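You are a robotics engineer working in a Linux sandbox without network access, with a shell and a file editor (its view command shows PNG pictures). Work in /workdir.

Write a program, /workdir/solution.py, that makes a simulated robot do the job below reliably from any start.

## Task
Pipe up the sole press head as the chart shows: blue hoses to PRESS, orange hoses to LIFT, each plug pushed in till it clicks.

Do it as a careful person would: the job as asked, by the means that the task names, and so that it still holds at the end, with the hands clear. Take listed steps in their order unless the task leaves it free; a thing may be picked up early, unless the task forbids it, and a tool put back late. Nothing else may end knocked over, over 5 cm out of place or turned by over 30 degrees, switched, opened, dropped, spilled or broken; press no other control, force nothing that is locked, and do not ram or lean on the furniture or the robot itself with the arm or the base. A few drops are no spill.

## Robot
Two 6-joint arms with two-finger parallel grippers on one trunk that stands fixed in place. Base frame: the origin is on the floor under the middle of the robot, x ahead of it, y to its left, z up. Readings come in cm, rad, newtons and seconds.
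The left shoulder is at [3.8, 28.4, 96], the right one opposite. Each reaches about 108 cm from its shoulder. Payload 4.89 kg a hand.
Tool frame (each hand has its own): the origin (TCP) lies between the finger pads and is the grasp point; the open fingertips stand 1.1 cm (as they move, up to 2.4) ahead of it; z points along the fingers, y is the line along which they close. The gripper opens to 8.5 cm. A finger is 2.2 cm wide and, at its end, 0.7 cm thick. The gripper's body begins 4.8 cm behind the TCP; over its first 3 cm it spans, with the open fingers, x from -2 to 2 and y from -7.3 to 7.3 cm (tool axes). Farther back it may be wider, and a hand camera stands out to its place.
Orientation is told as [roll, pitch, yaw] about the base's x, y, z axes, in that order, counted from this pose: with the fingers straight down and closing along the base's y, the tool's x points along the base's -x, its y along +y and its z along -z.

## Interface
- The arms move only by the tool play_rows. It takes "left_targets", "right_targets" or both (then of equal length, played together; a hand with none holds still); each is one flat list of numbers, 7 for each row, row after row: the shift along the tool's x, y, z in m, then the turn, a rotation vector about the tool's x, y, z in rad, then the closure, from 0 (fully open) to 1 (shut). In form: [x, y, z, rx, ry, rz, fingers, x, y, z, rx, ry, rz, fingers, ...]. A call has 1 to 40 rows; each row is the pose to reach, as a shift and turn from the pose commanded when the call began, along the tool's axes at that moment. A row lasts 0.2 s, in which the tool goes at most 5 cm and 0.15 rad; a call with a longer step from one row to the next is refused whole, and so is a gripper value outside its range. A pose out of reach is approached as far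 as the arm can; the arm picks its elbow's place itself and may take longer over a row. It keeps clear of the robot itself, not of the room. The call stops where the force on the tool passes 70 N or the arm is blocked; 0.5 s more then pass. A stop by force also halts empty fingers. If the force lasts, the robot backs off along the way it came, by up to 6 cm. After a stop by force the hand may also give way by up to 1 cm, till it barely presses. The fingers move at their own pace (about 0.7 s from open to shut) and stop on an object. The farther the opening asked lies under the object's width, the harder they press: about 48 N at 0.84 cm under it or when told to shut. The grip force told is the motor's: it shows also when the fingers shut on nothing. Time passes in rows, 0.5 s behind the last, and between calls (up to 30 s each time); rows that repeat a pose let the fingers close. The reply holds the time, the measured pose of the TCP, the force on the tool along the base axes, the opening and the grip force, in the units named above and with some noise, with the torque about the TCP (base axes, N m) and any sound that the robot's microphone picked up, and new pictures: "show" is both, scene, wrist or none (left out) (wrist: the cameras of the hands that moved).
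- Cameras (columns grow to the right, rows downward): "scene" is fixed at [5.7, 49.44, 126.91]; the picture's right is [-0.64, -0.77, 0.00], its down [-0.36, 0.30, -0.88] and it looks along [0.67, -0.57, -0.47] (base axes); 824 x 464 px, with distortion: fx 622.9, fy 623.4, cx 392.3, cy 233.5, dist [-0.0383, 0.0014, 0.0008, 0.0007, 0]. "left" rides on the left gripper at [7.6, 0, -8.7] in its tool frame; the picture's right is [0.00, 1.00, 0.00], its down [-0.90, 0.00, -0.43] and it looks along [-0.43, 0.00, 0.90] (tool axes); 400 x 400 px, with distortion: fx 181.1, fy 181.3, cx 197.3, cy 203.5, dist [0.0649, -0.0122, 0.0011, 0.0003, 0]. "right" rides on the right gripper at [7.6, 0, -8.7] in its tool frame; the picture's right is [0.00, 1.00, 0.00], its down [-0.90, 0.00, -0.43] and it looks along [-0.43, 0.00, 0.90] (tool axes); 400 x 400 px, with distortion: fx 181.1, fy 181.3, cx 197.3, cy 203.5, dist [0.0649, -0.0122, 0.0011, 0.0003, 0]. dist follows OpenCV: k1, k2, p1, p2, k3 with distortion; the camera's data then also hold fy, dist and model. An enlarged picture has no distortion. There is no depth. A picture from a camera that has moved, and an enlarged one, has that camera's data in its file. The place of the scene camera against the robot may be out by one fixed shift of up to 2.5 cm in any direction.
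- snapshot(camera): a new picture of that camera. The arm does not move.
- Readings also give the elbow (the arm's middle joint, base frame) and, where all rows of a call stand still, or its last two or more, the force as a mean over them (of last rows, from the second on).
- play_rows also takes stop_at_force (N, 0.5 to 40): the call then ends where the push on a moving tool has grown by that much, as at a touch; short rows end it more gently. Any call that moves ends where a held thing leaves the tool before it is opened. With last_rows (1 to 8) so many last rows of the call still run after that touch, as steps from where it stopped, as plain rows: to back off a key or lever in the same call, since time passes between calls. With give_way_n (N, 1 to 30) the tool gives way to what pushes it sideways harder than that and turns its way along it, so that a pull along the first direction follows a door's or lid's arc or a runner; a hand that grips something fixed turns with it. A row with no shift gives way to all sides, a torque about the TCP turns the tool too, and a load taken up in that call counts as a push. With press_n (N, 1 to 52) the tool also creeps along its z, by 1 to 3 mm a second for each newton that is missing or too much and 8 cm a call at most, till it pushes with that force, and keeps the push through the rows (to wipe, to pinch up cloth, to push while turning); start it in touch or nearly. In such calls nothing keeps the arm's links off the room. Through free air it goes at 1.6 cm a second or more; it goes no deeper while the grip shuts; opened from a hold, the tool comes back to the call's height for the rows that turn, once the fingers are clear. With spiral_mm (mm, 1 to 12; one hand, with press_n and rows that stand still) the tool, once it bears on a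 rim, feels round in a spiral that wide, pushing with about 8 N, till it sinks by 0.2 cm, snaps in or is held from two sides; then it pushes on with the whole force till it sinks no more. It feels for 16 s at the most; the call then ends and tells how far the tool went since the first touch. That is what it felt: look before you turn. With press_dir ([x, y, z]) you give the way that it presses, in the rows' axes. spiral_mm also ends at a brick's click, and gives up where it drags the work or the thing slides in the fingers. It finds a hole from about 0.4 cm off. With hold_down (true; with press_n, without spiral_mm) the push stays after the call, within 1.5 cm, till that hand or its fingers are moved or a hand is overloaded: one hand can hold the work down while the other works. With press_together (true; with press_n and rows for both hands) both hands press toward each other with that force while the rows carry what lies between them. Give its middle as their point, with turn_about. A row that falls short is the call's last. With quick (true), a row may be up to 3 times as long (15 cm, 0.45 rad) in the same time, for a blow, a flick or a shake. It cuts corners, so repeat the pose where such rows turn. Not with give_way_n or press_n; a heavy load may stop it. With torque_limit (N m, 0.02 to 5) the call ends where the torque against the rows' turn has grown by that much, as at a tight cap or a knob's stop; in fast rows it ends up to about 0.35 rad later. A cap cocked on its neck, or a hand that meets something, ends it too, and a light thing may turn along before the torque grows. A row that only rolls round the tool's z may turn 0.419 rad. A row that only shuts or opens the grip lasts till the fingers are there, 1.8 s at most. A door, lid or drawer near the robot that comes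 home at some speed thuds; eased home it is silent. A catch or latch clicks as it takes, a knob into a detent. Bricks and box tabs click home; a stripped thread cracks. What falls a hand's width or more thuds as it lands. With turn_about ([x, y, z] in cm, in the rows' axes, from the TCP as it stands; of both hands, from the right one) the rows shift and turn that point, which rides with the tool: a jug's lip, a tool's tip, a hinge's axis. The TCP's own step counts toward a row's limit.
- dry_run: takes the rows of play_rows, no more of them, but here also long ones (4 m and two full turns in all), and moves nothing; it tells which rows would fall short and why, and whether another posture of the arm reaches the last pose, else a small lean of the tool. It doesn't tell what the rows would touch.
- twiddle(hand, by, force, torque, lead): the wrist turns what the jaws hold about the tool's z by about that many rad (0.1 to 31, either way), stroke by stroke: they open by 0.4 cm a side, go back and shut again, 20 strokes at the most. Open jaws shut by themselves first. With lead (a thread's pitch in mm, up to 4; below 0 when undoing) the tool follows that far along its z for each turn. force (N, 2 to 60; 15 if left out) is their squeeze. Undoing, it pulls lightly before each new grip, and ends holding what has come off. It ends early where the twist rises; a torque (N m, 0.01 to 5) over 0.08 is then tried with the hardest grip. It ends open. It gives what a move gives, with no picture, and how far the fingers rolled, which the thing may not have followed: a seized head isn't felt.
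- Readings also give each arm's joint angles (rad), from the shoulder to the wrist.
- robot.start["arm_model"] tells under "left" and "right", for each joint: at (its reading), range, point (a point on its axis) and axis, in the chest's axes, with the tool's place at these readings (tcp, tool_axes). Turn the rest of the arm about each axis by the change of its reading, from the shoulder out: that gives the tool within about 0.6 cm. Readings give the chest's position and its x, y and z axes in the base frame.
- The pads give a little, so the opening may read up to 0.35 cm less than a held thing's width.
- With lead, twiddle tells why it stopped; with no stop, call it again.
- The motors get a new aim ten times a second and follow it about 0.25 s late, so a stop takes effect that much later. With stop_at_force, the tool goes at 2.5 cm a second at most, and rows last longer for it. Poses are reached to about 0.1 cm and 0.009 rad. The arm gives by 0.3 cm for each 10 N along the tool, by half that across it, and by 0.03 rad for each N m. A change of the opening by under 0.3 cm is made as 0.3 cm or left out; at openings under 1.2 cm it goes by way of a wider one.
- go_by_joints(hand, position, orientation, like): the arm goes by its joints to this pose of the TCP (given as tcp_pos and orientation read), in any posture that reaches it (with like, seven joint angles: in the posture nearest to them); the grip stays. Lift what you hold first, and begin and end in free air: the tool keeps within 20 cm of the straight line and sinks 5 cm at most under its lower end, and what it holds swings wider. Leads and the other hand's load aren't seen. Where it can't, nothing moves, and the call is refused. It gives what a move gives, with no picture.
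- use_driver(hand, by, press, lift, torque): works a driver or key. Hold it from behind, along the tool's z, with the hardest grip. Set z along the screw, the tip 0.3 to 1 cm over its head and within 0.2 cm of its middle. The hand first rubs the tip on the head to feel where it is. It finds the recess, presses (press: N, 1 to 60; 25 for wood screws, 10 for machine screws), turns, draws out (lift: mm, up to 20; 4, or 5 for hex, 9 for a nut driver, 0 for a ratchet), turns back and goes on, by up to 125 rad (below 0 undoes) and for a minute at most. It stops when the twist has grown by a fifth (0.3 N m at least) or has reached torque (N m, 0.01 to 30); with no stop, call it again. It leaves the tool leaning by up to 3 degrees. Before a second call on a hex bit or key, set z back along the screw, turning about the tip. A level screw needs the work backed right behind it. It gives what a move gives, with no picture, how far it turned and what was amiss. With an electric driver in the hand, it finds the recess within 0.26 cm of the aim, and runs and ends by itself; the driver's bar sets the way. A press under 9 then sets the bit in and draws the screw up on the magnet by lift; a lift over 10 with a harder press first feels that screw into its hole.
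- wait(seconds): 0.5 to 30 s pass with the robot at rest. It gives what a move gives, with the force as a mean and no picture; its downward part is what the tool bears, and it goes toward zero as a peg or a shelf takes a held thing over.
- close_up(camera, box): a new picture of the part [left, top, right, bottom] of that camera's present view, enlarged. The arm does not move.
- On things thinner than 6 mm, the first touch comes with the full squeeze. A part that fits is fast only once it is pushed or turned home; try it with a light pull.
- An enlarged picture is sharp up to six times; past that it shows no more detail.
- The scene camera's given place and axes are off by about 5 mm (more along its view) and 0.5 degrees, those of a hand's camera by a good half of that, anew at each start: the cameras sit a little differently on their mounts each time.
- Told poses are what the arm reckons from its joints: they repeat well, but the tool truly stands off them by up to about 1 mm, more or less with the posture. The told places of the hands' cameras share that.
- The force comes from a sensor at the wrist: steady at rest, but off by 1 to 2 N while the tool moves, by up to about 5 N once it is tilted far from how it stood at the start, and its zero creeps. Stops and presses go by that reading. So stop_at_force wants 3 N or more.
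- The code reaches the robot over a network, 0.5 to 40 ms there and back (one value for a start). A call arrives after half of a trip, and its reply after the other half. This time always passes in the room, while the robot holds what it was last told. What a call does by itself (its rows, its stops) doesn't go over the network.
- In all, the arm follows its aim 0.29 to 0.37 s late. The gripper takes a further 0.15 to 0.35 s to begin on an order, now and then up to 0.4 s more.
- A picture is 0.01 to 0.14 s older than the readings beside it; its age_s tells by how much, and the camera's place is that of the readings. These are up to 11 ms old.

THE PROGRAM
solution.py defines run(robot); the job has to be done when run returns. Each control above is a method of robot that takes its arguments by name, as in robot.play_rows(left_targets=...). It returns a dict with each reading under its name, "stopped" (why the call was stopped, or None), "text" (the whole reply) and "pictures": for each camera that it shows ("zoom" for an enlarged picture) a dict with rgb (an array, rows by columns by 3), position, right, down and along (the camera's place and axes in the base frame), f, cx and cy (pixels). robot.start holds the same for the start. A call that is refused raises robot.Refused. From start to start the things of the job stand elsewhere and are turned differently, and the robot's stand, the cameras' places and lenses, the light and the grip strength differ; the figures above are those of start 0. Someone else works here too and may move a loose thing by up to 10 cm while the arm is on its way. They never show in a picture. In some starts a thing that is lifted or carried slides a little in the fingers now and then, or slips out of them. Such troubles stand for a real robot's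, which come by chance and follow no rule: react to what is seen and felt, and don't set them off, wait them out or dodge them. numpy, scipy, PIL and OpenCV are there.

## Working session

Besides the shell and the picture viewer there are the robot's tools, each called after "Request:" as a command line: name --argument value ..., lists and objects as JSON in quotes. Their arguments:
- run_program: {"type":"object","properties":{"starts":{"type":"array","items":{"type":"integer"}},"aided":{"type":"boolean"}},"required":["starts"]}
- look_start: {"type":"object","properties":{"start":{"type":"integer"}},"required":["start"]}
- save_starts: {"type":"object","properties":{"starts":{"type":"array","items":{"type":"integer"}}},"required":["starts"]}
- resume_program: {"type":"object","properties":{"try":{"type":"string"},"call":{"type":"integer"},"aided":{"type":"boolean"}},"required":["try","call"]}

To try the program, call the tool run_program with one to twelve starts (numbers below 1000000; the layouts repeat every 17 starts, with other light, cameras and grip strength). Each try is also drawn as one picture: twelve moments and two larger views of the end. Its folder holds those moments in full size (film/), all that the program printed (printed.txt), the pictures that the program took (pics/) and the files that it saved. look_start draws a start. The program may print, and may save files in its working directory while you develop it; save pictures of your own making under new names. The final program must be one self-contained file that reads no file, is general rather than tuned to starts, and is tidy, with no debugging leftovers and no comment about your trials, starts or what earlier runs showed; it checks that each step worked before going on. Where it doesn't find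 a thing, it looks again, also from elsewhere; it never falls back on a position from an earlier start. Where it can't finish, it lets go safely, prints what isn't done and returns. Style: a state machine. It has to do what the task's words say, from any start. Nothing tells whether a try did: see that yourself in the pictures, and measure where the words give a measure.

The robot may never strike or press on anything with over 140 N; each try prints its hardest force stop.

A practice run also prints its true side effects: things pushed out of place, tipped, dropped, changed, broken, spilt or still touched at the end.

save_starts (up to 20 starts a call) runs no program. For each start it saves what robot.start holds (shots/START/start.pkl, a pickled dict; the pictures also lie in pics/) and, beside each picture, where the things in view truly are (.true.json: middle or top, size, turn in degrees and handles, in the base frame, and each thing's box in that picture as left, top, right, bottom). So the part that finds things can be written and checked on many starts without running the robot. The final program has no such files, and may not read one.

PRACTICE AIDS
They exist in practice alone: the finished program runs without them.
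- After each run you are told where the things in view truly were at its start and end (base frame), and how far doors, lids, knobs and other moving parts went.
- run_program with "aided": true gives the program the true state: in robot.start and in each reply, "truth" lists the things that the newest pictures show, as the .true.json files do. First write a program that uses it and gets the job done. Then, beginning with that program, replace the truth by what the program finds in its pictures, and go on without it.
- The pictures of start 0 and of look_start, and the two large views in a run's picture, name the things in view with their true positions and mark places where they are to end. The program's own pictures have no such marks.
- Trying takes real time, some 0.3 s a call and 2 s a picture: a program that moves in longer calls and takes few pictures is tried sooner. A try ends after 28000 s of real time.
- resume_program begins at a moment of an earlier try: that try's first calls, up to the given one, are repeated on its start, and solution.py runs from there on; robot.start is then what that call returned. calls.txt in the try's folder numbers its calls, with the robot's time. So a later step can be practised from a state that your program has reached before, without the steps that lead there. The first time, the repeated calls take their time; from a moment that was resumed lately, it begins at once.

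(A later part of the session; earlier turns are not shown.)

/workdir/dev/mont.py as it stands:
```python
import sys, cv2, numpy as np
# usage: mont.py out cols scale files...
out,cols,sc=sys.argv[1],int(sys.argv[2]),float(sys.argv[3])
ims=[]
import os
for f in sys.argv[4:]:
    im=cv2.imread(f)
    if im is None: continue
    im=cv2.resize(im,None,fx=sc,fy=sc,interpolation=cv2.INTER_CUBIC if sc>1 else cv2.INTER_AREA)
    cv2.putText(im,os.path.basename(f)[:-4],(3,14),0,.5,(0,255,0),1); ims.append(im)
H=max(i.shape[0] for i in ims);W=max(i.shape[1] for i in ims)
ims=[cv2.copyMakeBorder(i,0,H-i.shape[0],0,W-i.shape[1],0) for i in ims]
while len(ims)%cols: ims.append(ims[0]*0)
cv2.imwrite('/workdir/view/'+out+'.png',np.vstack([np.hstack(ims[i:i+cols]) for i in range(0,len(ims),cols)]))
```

Request:
run_program --starts '[126,119,121,124,127,131,120,122,123,125,128,129]' --aided true

```text
start 126: the program ran to its end; ended at 1014 s after 544 calls; force stops 0; side effects: none; picture: runs/018_start126/film.png
truly, at the start (base frame, cm): blue air hose middle [68.4, 38.8, 74.4]; blue hose plug middle [65.0, 28.7, 74.7], turned -123.0 degrees; blue hose plug middle [70.0, 28.2, 74.7], turned -48.0 degrees; blue air hose middle [73.5, -25.8, 74.4]; blue hose plug middle [74.4, -15.2, 74.7], turned -140.0 degrees; blue hose plug middle [79.1, -16.8, 74.7], turned -62.0 degrees; orange air hose middle [79.3, 36.8, 74.4]; orange hose plug middle [75.3, 26.9, 74.7], turned -53.0 degrees; orange hose plug middle [80.2, 26.1, 74.7], turned -73.0 degrees; blue air hose middle [86.1, 40.9, 74.4]; blue hose plug middle [86.3, 30.2, 74.7], turned -104.0 degrees; blue hose plug middle [91.1, 31.4, 74.7], turned -29.0 degrees; orange air hose middle [64.0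, -24.6, 74.4]; orange hose plug middle [65.2, -14.0, 74.7], turned -66.0 degrees; orange hose plug middle [69.9, -15.7, 74.7], turned -91.0 degrees; orange air hose middle [87.7, -25.3, 74.4]
truly, at the end (base frame, cm): blue air hose middle [74.0, 10.8, 90.9]; blue hose plug middle [68.5, 11.6, 80.8], turned 114.0 degrees; blue hose plug middle [77.5, 5.0, 82.3], turned -56.0 degrees; blue air hose middle [74.3, -1.9, 91.1]; blue hose plug middle [68.5, 2.8, 80.8], turned -159.0 degrees; blue hose plug middle [77.5, -7.0, 82.3], turned -61.0 degrees; orange air hose middle [76.6, 3.0, 90.7]; orange hose plug middle [68.5, -1.6, 80.7], turned -22.0 degrees; orange hose plug middle [86.0, 5.0, 82.3], turned -100.0 degrees; blue air hose middle [73.2, 15.2, 91.5]; blue hose plug middle [77.5, 17.0, 82.3], turned 33.0 degrees; blue hose plug middle [68.5, 16.0, 80.7], turned -139.0 degrees; orange air hose middle [77.2, -7.4, 90.9]; orange hose plug middle [68.5, -6.0, 80.7], turned -149.0 degrees; orange hose plug middle [86.0, -7.0, 82.4], turned -62.0 degrees; orange air hose middle [78.8, 9.4, 88.8]

start 119: the program ran to its end; ended at 984 s after 551 calls; force stops 0; side effects: none; picture: runs/018_start119/film.png
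truly, at the start (base frame, cm): blue air hose middle [64.7, 34.2, 74.4]; blue hose plug middle [63.7, 23.6, 74.7], turned -111.0 degrees; blue hose plug middle [68.6, 24.2, 74.7], turned -36.0 degrees; blue air hose middle [73.5, -32.6, 74.4]; blue hose plug middle [75.9, -22.3, 74.7], turned -147.0 degrees; blue hose plug middle [80.4, -24.5, 74.7], turned -70.0 degrees; orange air hose middle [74.2, 33.8, 74.4]; orange hose plug middle [72.7, 23.2, 74.7], turned -39.0 degrees; orange hose plug middle [77.7, 23.7, 74.7], turned -59.0 degrees; blue air hose middle [100.9, 31.3, 74.4]; blue hose plug middle [95.2, 22.3, 74.7], turned -138.0 degrees; blue hose plug middle [99.9, 20.7, 74.7], turned -63.0 degrees; orange air hose middle [64.3, -31.3, 74.4]; orange hose plug middle [64.2, -20.6, 74.7], turned -60.0 degrees; orange hose plug middle [69.1, -21.8, 74.7], turned -85.0 degrees; orange air hose middle [90.2, -37.3, 74.4]
truly, at the end (base frame, cm): blue air hose middle [73.8, 5.5, 91.1]; blue hose plug middle [68.5, 6.6, 80.7], turned 111.0 degrees; blue hose plug middle [77.5, 0.0, 82.3], turned -47.0 degrees; blue air hose middle [71.9, 9.7, 91.4]; blue hose plug middle [77.5, 12.0, 82.4], turned 132.0 degrees; blue hose plug middle [68.5, 11.0, 80.7], turned -162.0 degrees; orange air hose middle [78.3, -5.7, 89.7]; orange hose plug middle [86.0, 0.0, 82.3], turned 32.0 degrees; orange hose plug middle [68.5, -6.6, 80.7], turned -132.0 degrees; blue air hose middle [73.5, -5.8, 91.3]; blue hose plug middle [68.5, -2.2, 80.8], turned 126.0 degrees; blue hose plug middle [77.5, -12.0, 82.3], turned -60.0 degrees; orange air hose middle [77.1, -12.9, 90.8]; orange hose plug middle [68.5, -11.0, 80.7], turned -148.0 degrees; orange hose plug middle [86.0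, -12.0, 82.3], turned -79.0 degrees; orange air hose middle [78.8, 4.1, 88.9]

start 121: the program ran to its end; ended at 1087 s after 577 calls; force stops 0; side effects: none; picture: runs/018_start121/film.png
truly, at the start (base frame, cm): blue air hose middle [72.0, 29.0, 74.6]; blue hose plug middle [66.0, 20.0, 74.7], turned 3.0 degrees; blue hose plug middle [70.8, 18.5, 74.7], turned -31.0 degrees; blue air hose middle [77.3, -38.5, 74.4]; blue hose plug middle [74.8, -28.2, 74.7], turned -121.0 degrees; blue hose plug middle [79.8, -28.2, 74.7], turned -44.0 degrees; orange air hose middle [77.1, 32.0, 74.6]; orange hose plug middle [75.1, 21.3, 74.7], turned -90.0 degrees; orange hose plug middle [80.1, 22.0, 74.7], turned -23.0 degrees; blue air hose middle [95.8, 26.8, 74.4]; blue hose plug middle [90.5, 17.5, 74.7], turned -135.0 degrees; blue hose plug middle [95.3, 16.1, 74.7], turned -60.0 degrees; orange air hose middle [64.1, -42.1, 74.4]; orange hose plug middle [64.1, -31.4, 74.7], turned -60.0 degrees; orange hose plug middle [69.0, -32.6, 74.7], turned -86.0 degrees; orange air hose middle [89.1, -35.1, 74.4]
truly, at the end (base frame, cm): blue air hose middle [74.2, -10.4, 91.0]; blue hose plug middle [68.5, -7.2, 80.7], turned 96.0 degrees; blue hose plug middle [77.5, -17.0, 82.4], turned -44.0 degrees; blue air hose middle [74.0, 0.2, 91.1]; blue hose plug middle [77.5, -5.0, 82.3], turned 148.0 degrees; blue hose plug middle [68.5, 1.6, 80.7], turned -50.0 degrees; orange air hose middle [78.4, -0.2, 89.6]; orange hose plug middle [86.0, 7.0, 82.3], turned 19.0 degrees; orange hose plug middle [68.5, -2.8, 80.7], turned -136.0 degrees; blue air hose middle [72.9, 5.1, 91.5]; blue hose plug middle [77.5, 7.0, 82.3], turned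 13.0 degrees; blue hose plug middle [68.5, 6.0, 80.7], turned -139.0 degrees; orange air hose middle [77.1, -18.0, 90.8]; orange hose plug middle [68.5, -16.0, 80.7], turned -156.0 degrees; orange hose plug middle [86.0, -17.0, 82.3], turned -81.0 degrees; orange air hose middle [78.9, -12.0, 87.9]

start 124: the program ran to its end; ended at 1067 s after 588 calls; force stops 0; side effects: none; picture: runs/018_start124/film.png
truly, at the start (base frame, cm): blue air hose middle [71.1, 46.6, 74.4]; blue hose plug middle [65.9, 37.2, 74.7], turned 2.0 degrees; blue hose plug middle [70.4, 36.0, 74.7], turned -54.0 degrees; blue air hose middle [72.8, -26.0, 74.4]; blue hose plug middle [74.4, -14.8, 74.7], turned 112.0 degrees; blue hose plug middle [78.6, -17.8, 74.7], turned -162.0 degrees; orange air hose middle [78.4, 48.7, 74.4]; orange hose plug middle [75.7, 38.1, 74.7], turned 92.0 degrees; orange hose plug middle [80.3, 38.5, 74.7], turned -55.0 degrees; blue air hose middle [92.0, 40.2, 74.4]; blue hose plug middle [92.2, 29.5, 74.7], turned -104.0 degrees; blue hose plug middle [97.0, 30.7, 74.7], turned -29.0 degrees; orange air hose middle [66.6, -27.2, 74.6]; orange hose plug middle [64.5, -17.0, 74.7], turned -4.0 degrees; orange hose plug middle [69.0, -16.7, 74.7], turned -27.0 degrees; orange air hose middle [88.7, -24.1, 74.4]
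truly, at the end (base frame, cm): blue air hose middle [74.0, 15.9, 90.9]; blue hose plug middle [68.5, 16.6, 80.7], turned 126.0 degrees; blue hose plug middle [77.5, 10.0, 82.3], turned -47.0 degrees; blue air hose middle [73.9, 4.3, 91.2]; blue hose plug middle [77.5, -2.0, 82.3], turned 162.0 degrees; blue hose plug middle [68.5, 7.8, 80.7], turned -43.0 degrees; orange air hose middle [78.2, 4.5, 89.9]; orange hose plug middle [86.0, 10.0, 82.3], turned 41.0 degrees; orange hose plug middle [68.5, 3.4, 80.8], turned -128.0 degrees; blue air hose middle [73.1, 20.8, 91.6]; blue hose plug middle [77.5, 22.0, 82.3], turned 46.0 degrees; blue hose plug middle [68.5, 21.0, 80.7], turned -129.0 degrees; orange air hose middle [79.0, 14.1, 88.2]; orange hose plug middle [68.5, 12.2, 80.7], turned 89.0 degrees; orange hose plug middle [86.0, 22.0, 82.4], turned -139.0 degrees; orange air hose middle [77.3, -0.1, 90.6]

start 127: the program ran to its end; ended at 1002 s after 550 calls; force stops 0; side effects: none; picture: runs/018_start127/film.png
truly, at the start (base frame, cm): blue air hose middle [69.0, 27.3, 74.4]; blue hose plug middle [63.7, 18.0, 74.7], turned -135.0 degrees; blue hose plug middle [68.5, 16.6, 74.7], turned -60.0 degrees; blue air hose middle [74.0, -40.2, 74.4]; blue hose plug middle [73.7, -29.5, 74.7], turned -133.0 degrees; blue hose plug middle [78.5, -30.6, 74.7], turned -55.0 degrees; orange air hose middle [76.8, 25.8, 74.4]; orange hose plug middle [75.2, 15.2, 74.7], turned -39.0 degrees; orange hose plug middle [80.2, 15.6, 74.7], turned -60.0 degrees; blue air hose middle [90.4, 19.6, 74.4]; blue hose plug middle [91.5, 9.0, 74.7], turned -99.0 degrees; blue hose plug middle [96.2, 10.6, 74.7], turned -24.0 degrees; orange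 air hose middle [63.3, -44.9, 74.4]; orange hose plug middle [65.2, -34.4, 74.7], turned -45.0 degrees; orange hose plug middle [69.8, -36.4, 74.7], turned -97.0 degrees; orange air hose middle [92.0, -42.2, 74.4]
truly, at the end (base frame, cm): blue air hose middle [73.5, -4.3, 91.0]; blue hose plug middle [68.5, -3.4, 80.7], turned 94.0 degrees; blue hose plug middle [77.5, -10.0, 82.3], turned -47.0 degrees; blue air hose middle [73.4, -1.1, 91.1]; blue hose plug middle [68.5, 1.0, 80.7], turned 58.0 degrees; blue hose plug middle [77.5, 2.0, 82.3], turned -129.0 degrees; orange air hose middle [77.9, -15.6, 90.0]; orange hose plug middle [86.0, -10.0, 82.3], turned 15.0 degrees; orange hose plug middle [68.5, -16.6, 80.7], turned -127.0 degrees; blue air hose middle [72.9, -15.7, 91.3]; blue hose plug middle [77.5, -22.0, 82.3], turned 46.0 degrees; blue hose plug middle [68.5, -12.2, 80.7], turned -40.0 degrees; orange air hose middle [77.0, -23.2, 90.7]; orange hose plug middle [68.5, -21.0, 80.7], turned -158.0 degrees; orange hose plug middle [86.0, -22.0, 82.3], turned -91.0 degrees; orange air hose middle [77.1, -3.8, 90.4]

start 131: the program ran to its end; ended at 1003 s after 551 calls; force stops 0; side effects: none; picture: runs/018_start131/film.png
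truly, at the start (base frame, cm): blue air hose middle [62.1, 30.6, 74.4]; blue hose plug middle [64.7, 20.2, 74.7], turned -63.0 degrees; blue hose plug middle [69.2, 22.6, 74.7], turned -141.0 degrees; blue air hose middle [81.6, -34.1, 74.4]; blue hose plug middle [75.8, -25.2, 74.7], turned -101.0 degrees; blue hose plug middle [80.5, -23.5, 74.7], turned -24.0 degrees; orange air hose middle [73.1, 35.8, 74.4]; orange hose plug middle [73.9, 25.1, 74.7], turned -26.0 degrees; orange hose plug middle [78.7, 26.6, 74.7], turned -47.0 degrees; blue air hose middle [89.5, 32.9, 74.4]; blue hose plug middle [87.7, 22.4, 74.7], turned -115.0 degrees; blue hose plug middle [92.7, 22.7, 74.7], turned -40.0 degrees; orange air hose middle [70.4, -32.7, 74.4]; orange hose plug middle [64.3, -24.0, 74.7], turned -25.0 degrees; orange hose plug middle [68.9, -22.2, 74.7], turned -51.0 degrees; orange air hose middle [94.1, -34.0, 74.4]
truly, at the end (base frame, cm): blue air hose middle [73.9, -5.6, 91.2]; blue hose plug middle [68.5, -2.2, 80.7], turned 113.0 degrees; blue hose plug middle [77.5, -12.0, 82.3], turned -56.0 degrees; blue air hose middle [73.3, 8.3, 90.7]; blue hose plug middle [68.5, 11.0, 80.7], turned 70.0 degrees; blue hose plug middle [77.5, 12.0, 82.3], turned -130.0 degrees; orange air hose middle [78.5, -5.9, 89.4]; orange hose plug middle [86.0, 0.0, 82.3], turned 29.0 degrees; orange hose plug middle [68.5, -6.6, 80.7], turned -127.0 degrees; blue air hose middle [72.4, 4.8, 91.4]; blue hose plug middle [77.5, 0.0, 82.3], turned 49.0 degrees; blue hose plug middle [68.5, 6.6, 80.7], turned -22.0 degrees; orange air hose middle [77.1, -13.2, 90.7]; orange hose plug middle [68.5, -11.0, 80.7], turned -155.0 degrees; orange hose plug middle [86.0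, -12.0, 82.3], turned -83.0 degrees; orange air hose middle [78.6, 4.2, 89.0]

start 120: the program ran to its end; ended at 1025 s after 545 calls; force stops 0; side effects: none; picture: runs/018_start120/film.png
truly, at the start (base frame, cm): blue air hose middle [72.5, 34.6, 74.4]; blue hose plug middle [65.5, 26.5, 74.7], turned -144.0 degrees; blue hose plug middle [70.0, 24.1, 74.7], turned -71.0 degrees; blue air hose middle [78.2, -32.9, 74.4]; blue hose plug middle [76.3, -22.5, 74.7], turned -124.0 degrees; blue hose plug middle [81.2, -22.7, 74.7], turned -47.0 degrees; orange air hose middle [81.2, 37.5, 74.4]; orange hose plug middle [75.3, 28.6, 74.7], turned -58.0 degrees; orange hose plug middle [79.9, 26.8, 74.7], turned -111.0 degrees; blue air hose middle [84.7, 30.6, 74.4]; blue hose plug middle [81.0, 20.1, 74.7], turned 20.0 degrees; blue hose plug middle [85.9, 21.2, 74.7], turned -149.0 degrees; orange air hose middle [67.1, -30.7, 74.4]; orange hose plug middle [65.8, -20.2, 74.7], turned -53.0 degrees; orange hose plug middle [70.8, -20.7, 74.7], turned -79.0 degrees; orange air hose middle [91.9, -34.7, 74.4]
truly, at the end (base frame, cm): blue air hose middle [73.8, 5.5, 91.1]; blue hose plug middle [68.5, 6.6, 80.7], turned 112.0 degrees; blue hose plug middle [77.5, 0.0, 82.3], turned -46.0 degrees; blue air hose middle [71.6, 9.9, 91.4]; blue hose plug middle [77.5, 12.0, 82.3], turned 125.0 degrees; blue hose plug middle [68.5, 11.0, 80.7], turned 178.0 degrees; orange air hose middle [78.6, -6.2, 89.1]; orange hose plug middle [86.0, 0.0, 82.3], turned 50.0 degrees; orange hose plug middle [68.5, -6.6, 80.7], turned -136.0 degrees; blue air hose middle [73.7, -4.0, 90.4]; blue hose plug middle [77.5, -12.0, 82.3], turned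 19.0 degrees; blue hose plug middle [68.5, -2.2, 80.8], turned -37.0 degrees; orange air hose middle [77.6, 5.6, 90.2]; orange hose plug middle [86.0, 12.0, 82.3], turned 133.0 degrees; orange hose plug middle [68.5, 2.2, 80.7], turned -154.0 degrees; orange air hose middle [77.6, -9.6, 90.4]

start 122: the program ran to its end; ended at 1125 s after 606 calls; force stops 0; side effects: none; picture: runs/018_start122/film.png
truly, at the start (base frame, cm): blue air hose middle [76.1, 38.5, 74.6]; blue hose plug middle [70.8, 29.2, 74.7], turned 160.0 degrees; blue hose plug middle [75.5, 27.8, 74.7], turned -110.0 degrees; blue air hose middle [79.8, -35.6, 74.4]; blue hose plug middle [79.3, -25.0, 74.7], turned -132.0 degrees; blue hose plug middle [84.2, -25.9, 74.7], turned -54.0 degrees; orange air hose middle [81.7, 38.5, 74.6]; orange hose plug middle [79.8, 28.0, 74.7], turned -1.0 degrees; orange hose plug middle [84.7, 28.3, 74.7], turned 11.0 degrees; blue air hose middle [101.6, 33.9, 74.4]; blue hose plug middle [98.6, 23.6, 74.7], turned -121.0 degrees; blue hose plug middle [103.6, 23.4, 74.7], turned -46.0 degrees; orange air hose middle [70.9, -32.1, 74.4]; orange hose plug middle [69.9, -21.5, 74.7], turned -55.0 degrees; orange hose plug middle [74.8, -22.1, 74.7], turned -80.0 degrees; orange air hose middle [103.8, -34.0, 74.4]
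truly, at the end (base frame, cm): blue air hose middle [79.6, -4.8, 90.6]; blue hose plug middle [73.5, -2.2, 80.7], turned 110.0 degrees; blue hose plug middle [82.5, -12.0, 82.3], turned -49.0 degrees; blue air hose middle [79.4, 5.6, 90.9]; blue hose plug middle [82.5, 0.0, 82.3], turned 146.0 degrees; blue hose plug middle [73.5, 6.6, 80.7], turned -43.0 degrees; orange air hose middle [82.2, -8.7, 90.1]; orange hose plug middle [91.0, -12.0, 82.3], turned 82.0 degrees; orange hose plug middle [73.5, -11.0, 80.7], turned -39.0 degrees; blue air hose middle [78.1, 10.7, 91.6]; blue hose plug middle [82.5, 12.0, 82.3], turned 40.0 degrees; blue hose plug middle [73.5, 11.0, 80.7], turned -138.0 degrees; orange air hose middle [82.3, 5.7, 90.3]; orange hose plug middle [91.0, 12.0, 82.3], turned 122.0 degrees; orange hose plug middle [73.5, 2.2, 80.7], turned -160.0 degrees; orange air hose middle [83.9, -7.0, 87.7]

start 123: the program ran to its end; ended at 997 s after 549 calls; force stops 0; side effects: none; picture: runs/018_start123/film.png
truly, at the start (base frame, cm): blue air hose middle [77.0, 39.2, 74.7]; blue hose plug middle [71.0, 30.6, 74.7], turned 156.0 degrees; blue hose plug middle [75.5, 28.3, 74.7], turned -113.0 degrees; blue air hose middle [78.5, -28.5, 74.4]; blue hose plug middle [79.9, -17.9, 74.7], turned -142.0 degrees; blue hose plug middle [84.6, -19.7, 74.7], turned -65.0 degrees; orange air hose middle [81.2, 39.7, 74.4]; orange hose plug middle [81.6, 29.3, 74.7], turned -55.0 degrees; orange hose plug middle [85.4, 29.9, 74.7], turned 7.0 degrees; blue air hose middle [99.6, 39.4, 74.4]; blue hose plug middle [97.7, 28.9, 74.7], turned -115.0 degrees; blue hose plug middle [102.7, 29.2, 74.7], turned -40.0 degrees;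 orange air hose middle [69.3, -29.8, 74.4]; orange hose plug middle [69.9, -19.2, 74.7], turned -63.0 degrees; orange hose plug middle [74.7, -20.6, 74.7], turned -89.0 degrees; orange air hose middle [97.3, -30.3, 74.4]
truly, at the end (base frame, cm): blue air hose middle [78.4, 11.0, 90.9]; blue hose plug middle [73.5, 11.6, 80.7], turned 138.0 degrees; blue hose plug middle [82.5, 5.0, 82.3], turned -48.0 degrees; blue air hose middle [77.6, 14.9, 91.5]; blue hose plug middle [82.5, 17.0, 82.3], turned 121.0 degrees; blue hose plug middle [73.5, 16.0, 80.7], turned -160.0 degrees; orange air hose middle [83.6, -1.0, 89.4]; orange hose plug middle [91.0, 5.0, 82.3], turned 40.0 degrees; orange hose plug middle [73.5, -1.6, 80.7], turned -136.0 degrees; blue air hose middle [78.6, -0.5, 91.2]; blue hose plug middle [73.5, 2.8, 80.7], turned 139.0 degrees; blue hose plug middle [82.5, -7.0, 82.3], turned -60.0 degrees; orange air hose middle [82.1, -7.9, 90.8]; orange hose plug middle [73.5, -6.0, 80.7], turned -157.0 degrees; orange hose plug middle [91.0, -7.0, 82.3], turned -82.0 degrees; orange air hose middle [83.5, 9.3, 89.2]

start 125: the program ran to its end; ended at 1011 s after 534 calls; force stops 0; side effects: none; picture: runs/018_start125/film.png
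truly, at the start (base frame, cm): blue air hose middle [76.7, 27.2, 74.4]; blue hose plug middle [69.2, 19.5, 74.7], turned -125.0 degrees; blue hose plug middle [73.5, 16.9, 74.7], turned 25.0 degrees; blue air hose middle [81.9, -38.1, 74.6]; blue hose plug middle [79.6, -27.6, 74.7], turned 146.0 degrees; blue hose plug middle [84.6, -27.9, 74.7], turned 167.0 degrees; orange air hose middle [77.8, 28.9, 74.9]; orange hose plug middle [79.0, 18.2, 74.7], turned -70.0 degrees; orange hose plug middle [83.7, 20.0, 74.7], turned -71.0 degrees; blue air hose middle [91.7, 30.5, 74.4]; blue hose plug middle [94.8, 20.3, 74.7], turned -89.0 degrees; blue hose plug middle [99.1, 22.8, 74.7], turned -14.0 degrees; orange air hose middle [78.5, -45.8, 74.4]; orange hose plug middle [76.5, -35.4, 74.7], turned -54.0 degrees; orange hose plug middle [81.5, -35.6, 74.7], turned -7.0 degrees; orange air hose middle [99.5, -40.6, 74.4]
truly, at the end (base frame, cm): blue air hose middle [78.0, 5.3, 91.5]; blue hose plug middle [82.5, 7.0, 82.3], turned 31.0 degrees; blue hose plug middle [73.5, 6.0, 80.7], turned -127.0 degrees; blue air hose middle [79.2, 0.3, 91.1]; blue hose plug middle [82.5, -5.0, 82.3], turned 139.0 degrees; blue hose plug middle [73.5, 1.6, 80.7], turned -42.0 degrees; orange air hose middle [82.0, -7.2, 90.7]; orange hose plug middle [73.5, -11.6, 80.7], turned -28.0 degrees; orange hose plug middle [91.0, -5.0, 82.3], turned -93.0 degrees; blue air hose middle [79.1, -10.1, 90.9]; blue hose plug middle [73.5, -7.2, 80.7], turned 122.0 degrees; blue hose plug middle [82.5, -17.0, 82.4], turned -57.0 degrees; orange air hose middle [83.7, -0.9, 88.9]; orange hose plug middle [73.5, -2.8, 80.7], turned 57.0 degrees; orange hose plug middle [91.0, 7.0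, 82.4], turned -132.0 degrees; orange air hose middle [82.4, -14.9, 90.4]

start 128: the program ran to its end; ended at 987 s after 551 calls; force stops 0; side effects: none; picture: runs/018_start128/film.png
truly, at the start (base frame, cm): blue air hose middle [66.4, 32.9, 74.5]; blue hose plug middle [67.6, 22.1, 74.7], turned -170.0 degrees; blue hose plug middle [72.4, 24.2, 74.7], turned -70.0 degrees; blue air hose middle [75.6, -39.9, 74.6]; blue hose plug middle [75.9, -29.2, 74.7], turned -105.0 degrees; blue hose plug middle [80.7, -30.6, 74.7], turned 177.0 degrees; orange air hose middle [72.2, 24.7, 74.4]; orange hose plug middle [68.2, 14.7, 74.7], turned -96.0 degrees; orange hose plug middle [73.1, 14.0, 74.7], turned 75.0 degrees; blue air hose middle [89.0, 25.1, 74.4]; blue hose plug middle [86.0, 14.8, 74.7], turned -122.0 degrees; blue hose plug middle [91.0, 14.5, 74.7], turned -47.0 degrees; orange air hose middle [70.9, -38.1, 74.6]; orange hose plug middle [64.7, -29.8, 74.7], turned -153.0 degrees; orange hose plug middle [68.9, -27.4, 74.7], turned -150.0 degrees; orange air hose middle [97.9, -36.4, 74.4]
truly, at the end (base frame, cm): blue air hose middle [73.0, 6.1, 91.7]; blue hose plug middle [77.5, 7.0, 82.3], turned 31.0 degrees; blue hose plug middle [68.5, 6.0, 80.7], turned -175.0 degrees; blue air hose middle [73.1, -12.4, 91.4]; blue hose plug middle [68.5, -7.2, 80.7], turned -158.0 degrees; blue hose plug middle [77.5, -17.0, 82.3], turned -82.0 degrees; orange air hose middle [77.7, -10.3, 90.2]; orange hose plug middle [86.0, -5.0, 82.4], turned 31.0 degrees; orange hose plug middle [68.5, -11.6, 80.7], turned -140.0 degrees; blue air hose middle [72.8, 0.1, 91.5]; blue hose plug middle [77.5, -5.0, 82.4], turned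 51.0 degrees; blue hose plug middle [68.5, 1.6, 80.8], turned -39.0 degrees; orange air hose middle [77.4, -16.4, 90.9]; orange hose plug middle [68.5, -16.0, 80.7], turned -163.0 degrees; orange hose plug middle [86.0, -17.0, 82.3], turned -60.0 degrees; orange air hose middle [78.9, -1.0, 88.8]

start 129: the program ran to its end; ended at 1029 s after 547 calls; force stops 0; side effects: none; picture: runs/018_start129/film.png
truly, at the start (base frame, cm): blue air hose middle [73.1, 32.1, 74.4]; blue hose plug middle [71.0, 21.6, 74.7], turned -116.0 degrees; blue hose plug middle [76.0, 21.8, 74.7], turned -41.0 degrees; blue air hose middle [87.3, -33.7, 74.6]; blue hose plug middle [80.3, -25.7, 74.7], turned 174.0 degrees; blue hose plug middle [84.8, -23.4, 74.7], turned 179.0 degrees; orange air hose middle [84.5, 32.9, 74.4]; orange hose plug middle [81.3, 22.6, 74.7], turned -2.0 degrees; orange hose plug middle [86.0, 22.4, 74.7], turned -56.0 degrees; blue air hose middle [94.9, 36.6, 74.4]; blue hose plug middle [91.5, 26.4, 74.7], turned 165.0 degrees; blue hose plug middle [97.2, 26.1, 74.7], turned -35.0 degrees; orange air hose middle [77.7, -29.8, 74.4]; orange hose plug middle [71.7, -21.0, 74.7], turned -20.0 degrees; orange hose plug middle [76.3, -19.3, 74.7], turned -54.0 degrees; orange air hose middle [92.2, -34.6, 74.5]
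truly, at the end (base frame, cm): blue air hose middle [78.9, 5.7, 91.0]; blue hose plug middle [73.5, 6.6, 80.8], turned 113.0 degrees; blue hose plug middle [82.5, 0.0, 82.3], turned -47.0 degrees; blue air hose middle [79.1, -5.9, 91.2]; blue hose plug middle [82.5, -12.0, 82.3], turned 145.0 degrees; blue hose plug middle [73.5, -2.2, 80.7], turned -47.0 degrees; orange air hose middle [83.4, -6.0, 89.5]; orange hose plug middle [91.0, 0.0, 82.3], turned 31.0 degrees; orange hose plug middle [73.5, -6.6, 80.7], turned -138.0 degrees; blue air hose middle [78.0, 10.5, 91.5]; blue hose plug middle [82.5, 12.0, 82.3], turned 33.0 degrees; blue hose plug middle [73.5, 11.0, 80.7], turned -129.0 degrees; orange air hose middle [83.7, 4.3, 88.9]; orange hose plug middle [73.5, 2.2, 80.7], turned 70.0 degrees; orange hose plug middle [91.0, 12.0, 82.3], turned -131.0 degrees; orange air hose middle [82.1, -12.6, 90.9]
```

```bash
cd /workdir; grep -E "TROUBLE|short|pop|thud|bare" runs/018_*/log.txt | cut -c6-250 | awk '{c[$1]++; if (c[$1]<=12) print}'; for d in runs/018_*; do echo $d $(grep -c snap $d/log.txt) "$(cat $d/printed.txt)"; done; cat dev/t15.py
```

```text
018_start119/log.txt:1781 #161 bare ()
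018_start120/log.txt:1849 #158 bare ()
018_start121/log.txt: 758 #72 TROUBLE the hanging plug does not keep still 0 ((left None False 4.51) (right upright True 1.41)) 424.40
018_start121/log.txt:1102 #98 TROUBLE the hanging plug does not keep still 0 ((left flat False 1.60) (right None False 4.51)) 592.10
018_start121/log.txt:1947 #173 bare ()
018_start122/log.txt:1643 #141 TROUBLE the hose is no longer there 0 ((left None False 3.19) (right None False 8.51)) 858.00
018_start122/log.txt:1669 #149 TROUBLE the hose is no longer there 1 ((left None False 3.19) (right None False 8.51)) 888.90
018_start122/log.txt:1698 #157 TROUBLE the hose is no longer there 2 ((left None False 3.15) (right None False 8.51)) 921.20
018_start122/log.txt:2029 #189 bare ()
018_start123/log.txt:1905 #160 bare ()
018_start124/log.txt:1119 #99 TROUBLE a plug sits badly in the fingers 0 ((left upright False 1.51) (right upright True 1.57)) 572.80
018_start124/log.txt:1227 #109 TROUBLE a plug sits badly in the fingers 1 ((left upright False 1.57) (right upright True 1.51)) 618.00
018_start124/log.txt:2014 #177 bare ((C LIFT))
018_start125/log.txt:1875 #157 bare ()
018_start126/log.txt:1857 #160 bare ()
018_start127/log.txt:1776 #160 bare ()
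018_start128/log.txt:1833 #163 bare ()
018_start129/log.txt:1867 #159 bare ()
018_start131/log.txt:1821 #162 bare ()
runs/018_start119 12 
runs/018_start120 12 
runs/018_start121 12 
runs/018_start122 12 
runs/018_start123 12 
runs/018_start124 12 
runs/018_start125 12 
runs/018_start126 12 
runs/018_start127 12 
runs/018_start128 12 
runs/018_start129 12 
runs/018_start131 12 
import glob,pickle,sys,numpy as np
np.set_printoptions(precision=1,suppress=True)
# lying plugs that show up at a place where none was before
for run in sorted(glob.glob('/workdir/runs/'+sys.argv[1]+'_*')):
    known=[]; out=[]
    for f in sorted(glob.glob(run+'/d/[0-9]*.pkl')):
        d=pickle.load(open(f,'rb')); n=f.split('/')[-1][:-4]
        T=[np.array(x['centre']) for x in d['truth'] or [] if 'plug' in x['name'] and x['centre'][2]<76.5]
        for c in T:
            if not any(np.linalg.norm(c-k)<1.5 for k in known):
                known.append(c)
                if len(known)>12: out.append((n,c))
    print(run.split('/')[-1],len(known),out[:5])
```

```bash
cd /workdir && python3 dev/t15.py 018; grep -nE "pick|near|TROUBLE|touch|width" runs/018_start122/log.txt | tail -30 | cut -c1-220; ls runs/018_start122/d | sed -n '/^13[5-9]/p;/^14/p;/^15/p;/^16[0-6]/p' | grep jpg | tr '\n' ' '
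```

```text
018_start119 10 []
018_start120 10 []
018_start121 11 []
018_start122 11 []
018_start123 10 []
018_start124 10 []
018_start125 10 []
018_start126 10 []
018_start127 10 []
018_start128 12 []
018_start129 10 []
018_start131 10 []
109: 637 #61   near ((14.30 [98.59 24.64 74.60]) (16.30 [98.59 24.64 74.60]) (18.27 [98.59 24.64 74.60])) [0.04 1.00 0.00]
110: 641 #61   touch 0.17 True [-1.00 0.20 1.00]
111: 644 #61   width 1.56 [-1.08 0.72 0.47]
156: 993 #86 pick blue left 12.00 [70.82 29.73 74.60] True 33.00 [0.00 -0.00 -1.00]
157: 993 #86 == pick call 282 t 507.00
158: 998 #87   near ((12.00 [71.06 30.19 74.60]) (14.31 [71.06 30.19 74.60]) (16.31 [71.06 30.19 74.60])) [0.28 0.96 0.00]
159:1003 #87   touch 0.06 True [-0.20 0.10 1.10]
160:1006 #87   width 1.60 [-0.05 0.32 0.00]
202:1319 #112 pick orange right 12.00 [74.61 -22.51 74.60] True 33.00 [0.00 0.00 -1.00]
203:1319 #112 == pick call 371 t 666.80
204:1327 #113   near ((12.00 [74.68 -23.02 74.60]) (14.22 [74.68 -23.02 74.60]) (16.16 [74.68 -23.02 74.60])) [-0.13 -0.99 0.00]
205:1331 #113   touch -0.01 True [0.80 -0.10 0.30]
206:1334 #113   width 1.60 [0.93 0.19 -0.04]
249:1636 #140 pick orange left 18.60 [72.69 25.47 74.20] False 28.50 [0.00 -0.00 -1.00]
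250:1636 #140 == pick call 465 t 846.50
251:1643 #141   near () [-0.94 -0.35 0.00]
252:1643 #141 TROUBLE the hose is no longer there 0 ((left None False 3.19) (right None False 8.51)) 858.00
255:1663 #148 pick orange left 18.60 [72.69 25.44 74.20] False 28.50 [0.00 -0.00 -1.00]
256:1663 #148 == pick call 481 t 877.40
257:1669 #149   near () [-0.94 -0.35 0.00]
258:1669 #149 TROUBLE the hose is no longer there 1 ((left None False 3.19) (right None False 8.51)) 888.90
261:1690 #156 pick orange left 18.60 [72.69 25.44 74.20] False 28.50 [0.00 -0.00 -1.00]
262:1690 #156 == pick call 497 t 909.60
263:1698 #157   near () [-0.94 -0.34 0.00]
264:1698 #157 TROUBLE the hose is no longer there 2 ((left None False 3.15) (right None False 8.51)) 921.20
267:1720 #164 pick orange left 18.60 [72.79 25.45 74.20] False 28.50 [0.00 -0.00 -1.00]
268:1720 #164 == pick call 513 t 941.90
269:1728 #165   near ((20.40 [72.89 26.19 74.20]) (22.10 [72.89 26.19 74.20]) (23.60 [72.89 26.19 74.20])) [-0.94 -0.33 0.00]
270:1732 #165   touch 0.08 True [0.20 -0.60 -0.40]
271:1735 #165   width 0.36 [-0.22 -0.23 -0.36]
135_bench_l.jpg 136_bench_r.jpg 137_bench_l.jpg 138_bench_r.jpg 139_bench_l.jpg 140_bench_r.jpg 141_pick_l.jpg 142_trouble_s.jpg 143_bench_l.jpg 144_bench_r.jpg 145_bench_l.jpg 146_bench_r.jpg 147_bench_l.jpg 148_bench_r.jpg 149_pick_l.jpg 150_trouble_s.jpg 151_bench_l.jpg 152_bench_r.jpg 153_bench_l.jpg 154_bench_r.jpg 155_bench_l.jpg 156_bench_r.jpg 157_pick_l.jpg 158_trouble_s.jpg 159_bench_l.jpg 160_bench_r.jpg 161_bench_l.jpg 162_bench_r.jpg 163_bench_l.jpg 164_bench_r.jpg 165_pick_l.jpg 166_hang_r.jpg 
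```

```bash
cd /workdir && awk '$2>="#85" && $2<="#99" || $2 ~ /^#1(0|1|2)[0-9]$/' runs/018_start124/log.txt | grep -vE "push|candidate" | cut -c1-220 | sed -n 1,70p
```

```text
 961 #85   near ((12.00 [64.50 -17.97 74.71]) (14.22 [64.50 -17.97 74.71]) (16.15 [64.50 -17.97 74.71])) [-0.02 -1.00 0.00]
 964 #85   touch 0.04 True [0.50 0.10 0.50]
 967 #85   width 1.59 [0.16 0.48 -0.15]
 972 #85 == hang call 281 t 507.60
 986 #85 == take call 282 t 514.40
1021 #88   pre [0.00 0.03 0.03] [-0.07 -0.03 -1.00] 6.51 0.05 tilt 39.78 aside 0.16
1030 #90   gauge left 1.51 None score None true ([0.04 0.02 0.18] 5 4.58)
1030 #90   drop [-3.62 -6.99 30.59]
1030 #90 == pass_over call 293 t 535.80
1051 #91 == take call 297 t 543.60
1074 #94   pre [-0.02 0.02 -0.02] [-0.06 0.13 -0.99] 5.34 0.04 tilt 40.87 aside 0.25
1083 #96   gauge right 1.57 None score None true ([0.07 -0.02 -0.21] 9 8.33)
1083 #96   drop [-4.50 6.81 27.02]
1083 #96 == carry call 308 t 560.90
1083 #96 link (3 (A LIFT))
1100 #96 == gauge call 309 t 567.20
1119 #99   gauge left 1.51 None score 0.34 true ([0.01 -0.01 0.25] 1 0.32)
1119 #99 TROUBLE a plug sits badly in the fingers 0 ((left upright False 1.51) (right upright True 1.57)) 572.80
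1122 #100 == sort_out call 317 t 572.80
1140 #100 == pass_over call 319 t 580.00
1158 #101 == take call 323 t 587.20
1184 #104   pre [-0.01 0.06 0.02] [0.12 -0.27 -0.96] 4.32 0.05 tilt 56.70 aside 2.27
1191 #106   gauge left 1.57 None score None true ([0.04 -0.04 0.05] 17 16.82)
1191 #106   drop [-0.43 -8.19 27.01]
1191 #106 == carry call 334 t 605.30
1191 #106 link (3 (A LIFT))
1209 #106 == gauge call 335 t 612.40
1227 #109   gauge left 1.57 None score 0.35 true ([0.07 0.04 0.08] 0 0.32)
1227 #109 TROUBLE a plug sits badly in the fingers 1 ((left upright False 1.57) (right upright True 1.51)) 618.00
1229 #110 == sort_out call 343 t 618.00
1247 #110 == pass_over call 345 t 625.20
1263 #111 == take call 349 t 631.40
1285 #114   pre [0.02 0.01 -0.02] [0.09 -0.27 -0.96] 4.42 0.04 tilt 56.70 aside 2.36
1292 #116   gauge left 1.57 None score None true ([-0.11 -0.00 0.04] 17 16.33)
1292 #116   drop [-0.31 -7.68 27.74]
1292 #116 == carry call 360 t 648.10
1292 #116 link (3 (A LIFT))
1307 #116 == gauge call 361 t 654.60
1325 #119   gauge left 1.57 ([-0.07 0.06] -0.00) score 0.72 true ([-0.15 0.04 0.11] 1 0.21)
1325 #119 == enter call 368 t 660.30
1351 #120   gauge left 1.57 None score None true ([-0.11 0.01 0.09] 1 0.24)
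1355 #120 enter left (A LIFT) down [-0.04 -0.23 -0.05] [0.20 0.10 0.50]
1380 #120   spiral [-0.03 0.02 -0.52] [-0.01 0.49 7.63] stopped in row 2 (left hand): it sank and bears again, or is held from two sides; the commanded pose is now the measured one 684.60
1393 #120   heard snap t 690.20
1395 #120 == let_go call 382 t 691.10
1408 #121 == gauge call 387 t 699.90
1438 #124   gauge right 1.51 ([0.03 -0.09] -0.00) score 1.69 true ([0.03 -0.02 -0.22] 0 0.42)
1438 #124 == enter call 393 t 714.20
1457 #125   gauge right 1.51 None score None true ([-0.00 -0.04 -0.21] 0 0.28)
1461 #125 enter right 3 down [0.37 0.06 -0.03] [0.40 0.70 0.40]
1477 #125   spiral [0.04 0.03 -0.66] [-0.51 -0.47 6.85] stopped in row 2 (right hand): it sank and bears again, or is held from two sides; the commanded pose is now the measured one 734.00
1485 #125   heard snap t 738.20
1487 #125 == let_go call 404 t 739.00
1499 #126 == find call 410 t 752.40
1505 #128 pick blue right 0.00 [74.25 -15.38 74.71] True 33.00 [0.00 0.00 -1.00]
1505 #128 == pick call 413 t 755.40
1510 #129   near ((12.00 [74.17 -15.72 74.71]) (14.07 [74.17 -15.72 74.71]) (15.88 [74.17 -15.72 74.71])) [-0.29 -0.96 0.00]
1513 #129   touch 0.03 True [-0.10 1.00 0.40]
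1515 #129   width 1.59 [-0.04 0.62 -0.20]
1519 #129 == hang call 420 t 770.00
1533 #129 == take call 421 t 777.30
```

```bash
cd /workdir/dev && R=../runs/018_start122/d; python3 mont.py m 3 0.7 $R/135_bench_l.jpg $R/137_bench_l.jpg $R/139_bench_l.jpg $R/141_pick_l.jpg $R/165_pick_l.jpg $R/142_trouble_s.jpg; cp ../view/m.png ../view/m1.png; R=../runs/018_start124/d; python3 mont.py m 3 0.7 $R/097_side_r.jpg $R/098_side_r.jpg $R/099_side_r.jpg $R/117_side_r.jpg $R/118_side_r.jpg $R/119_side_r.jpg
```

```text
(no output)
```

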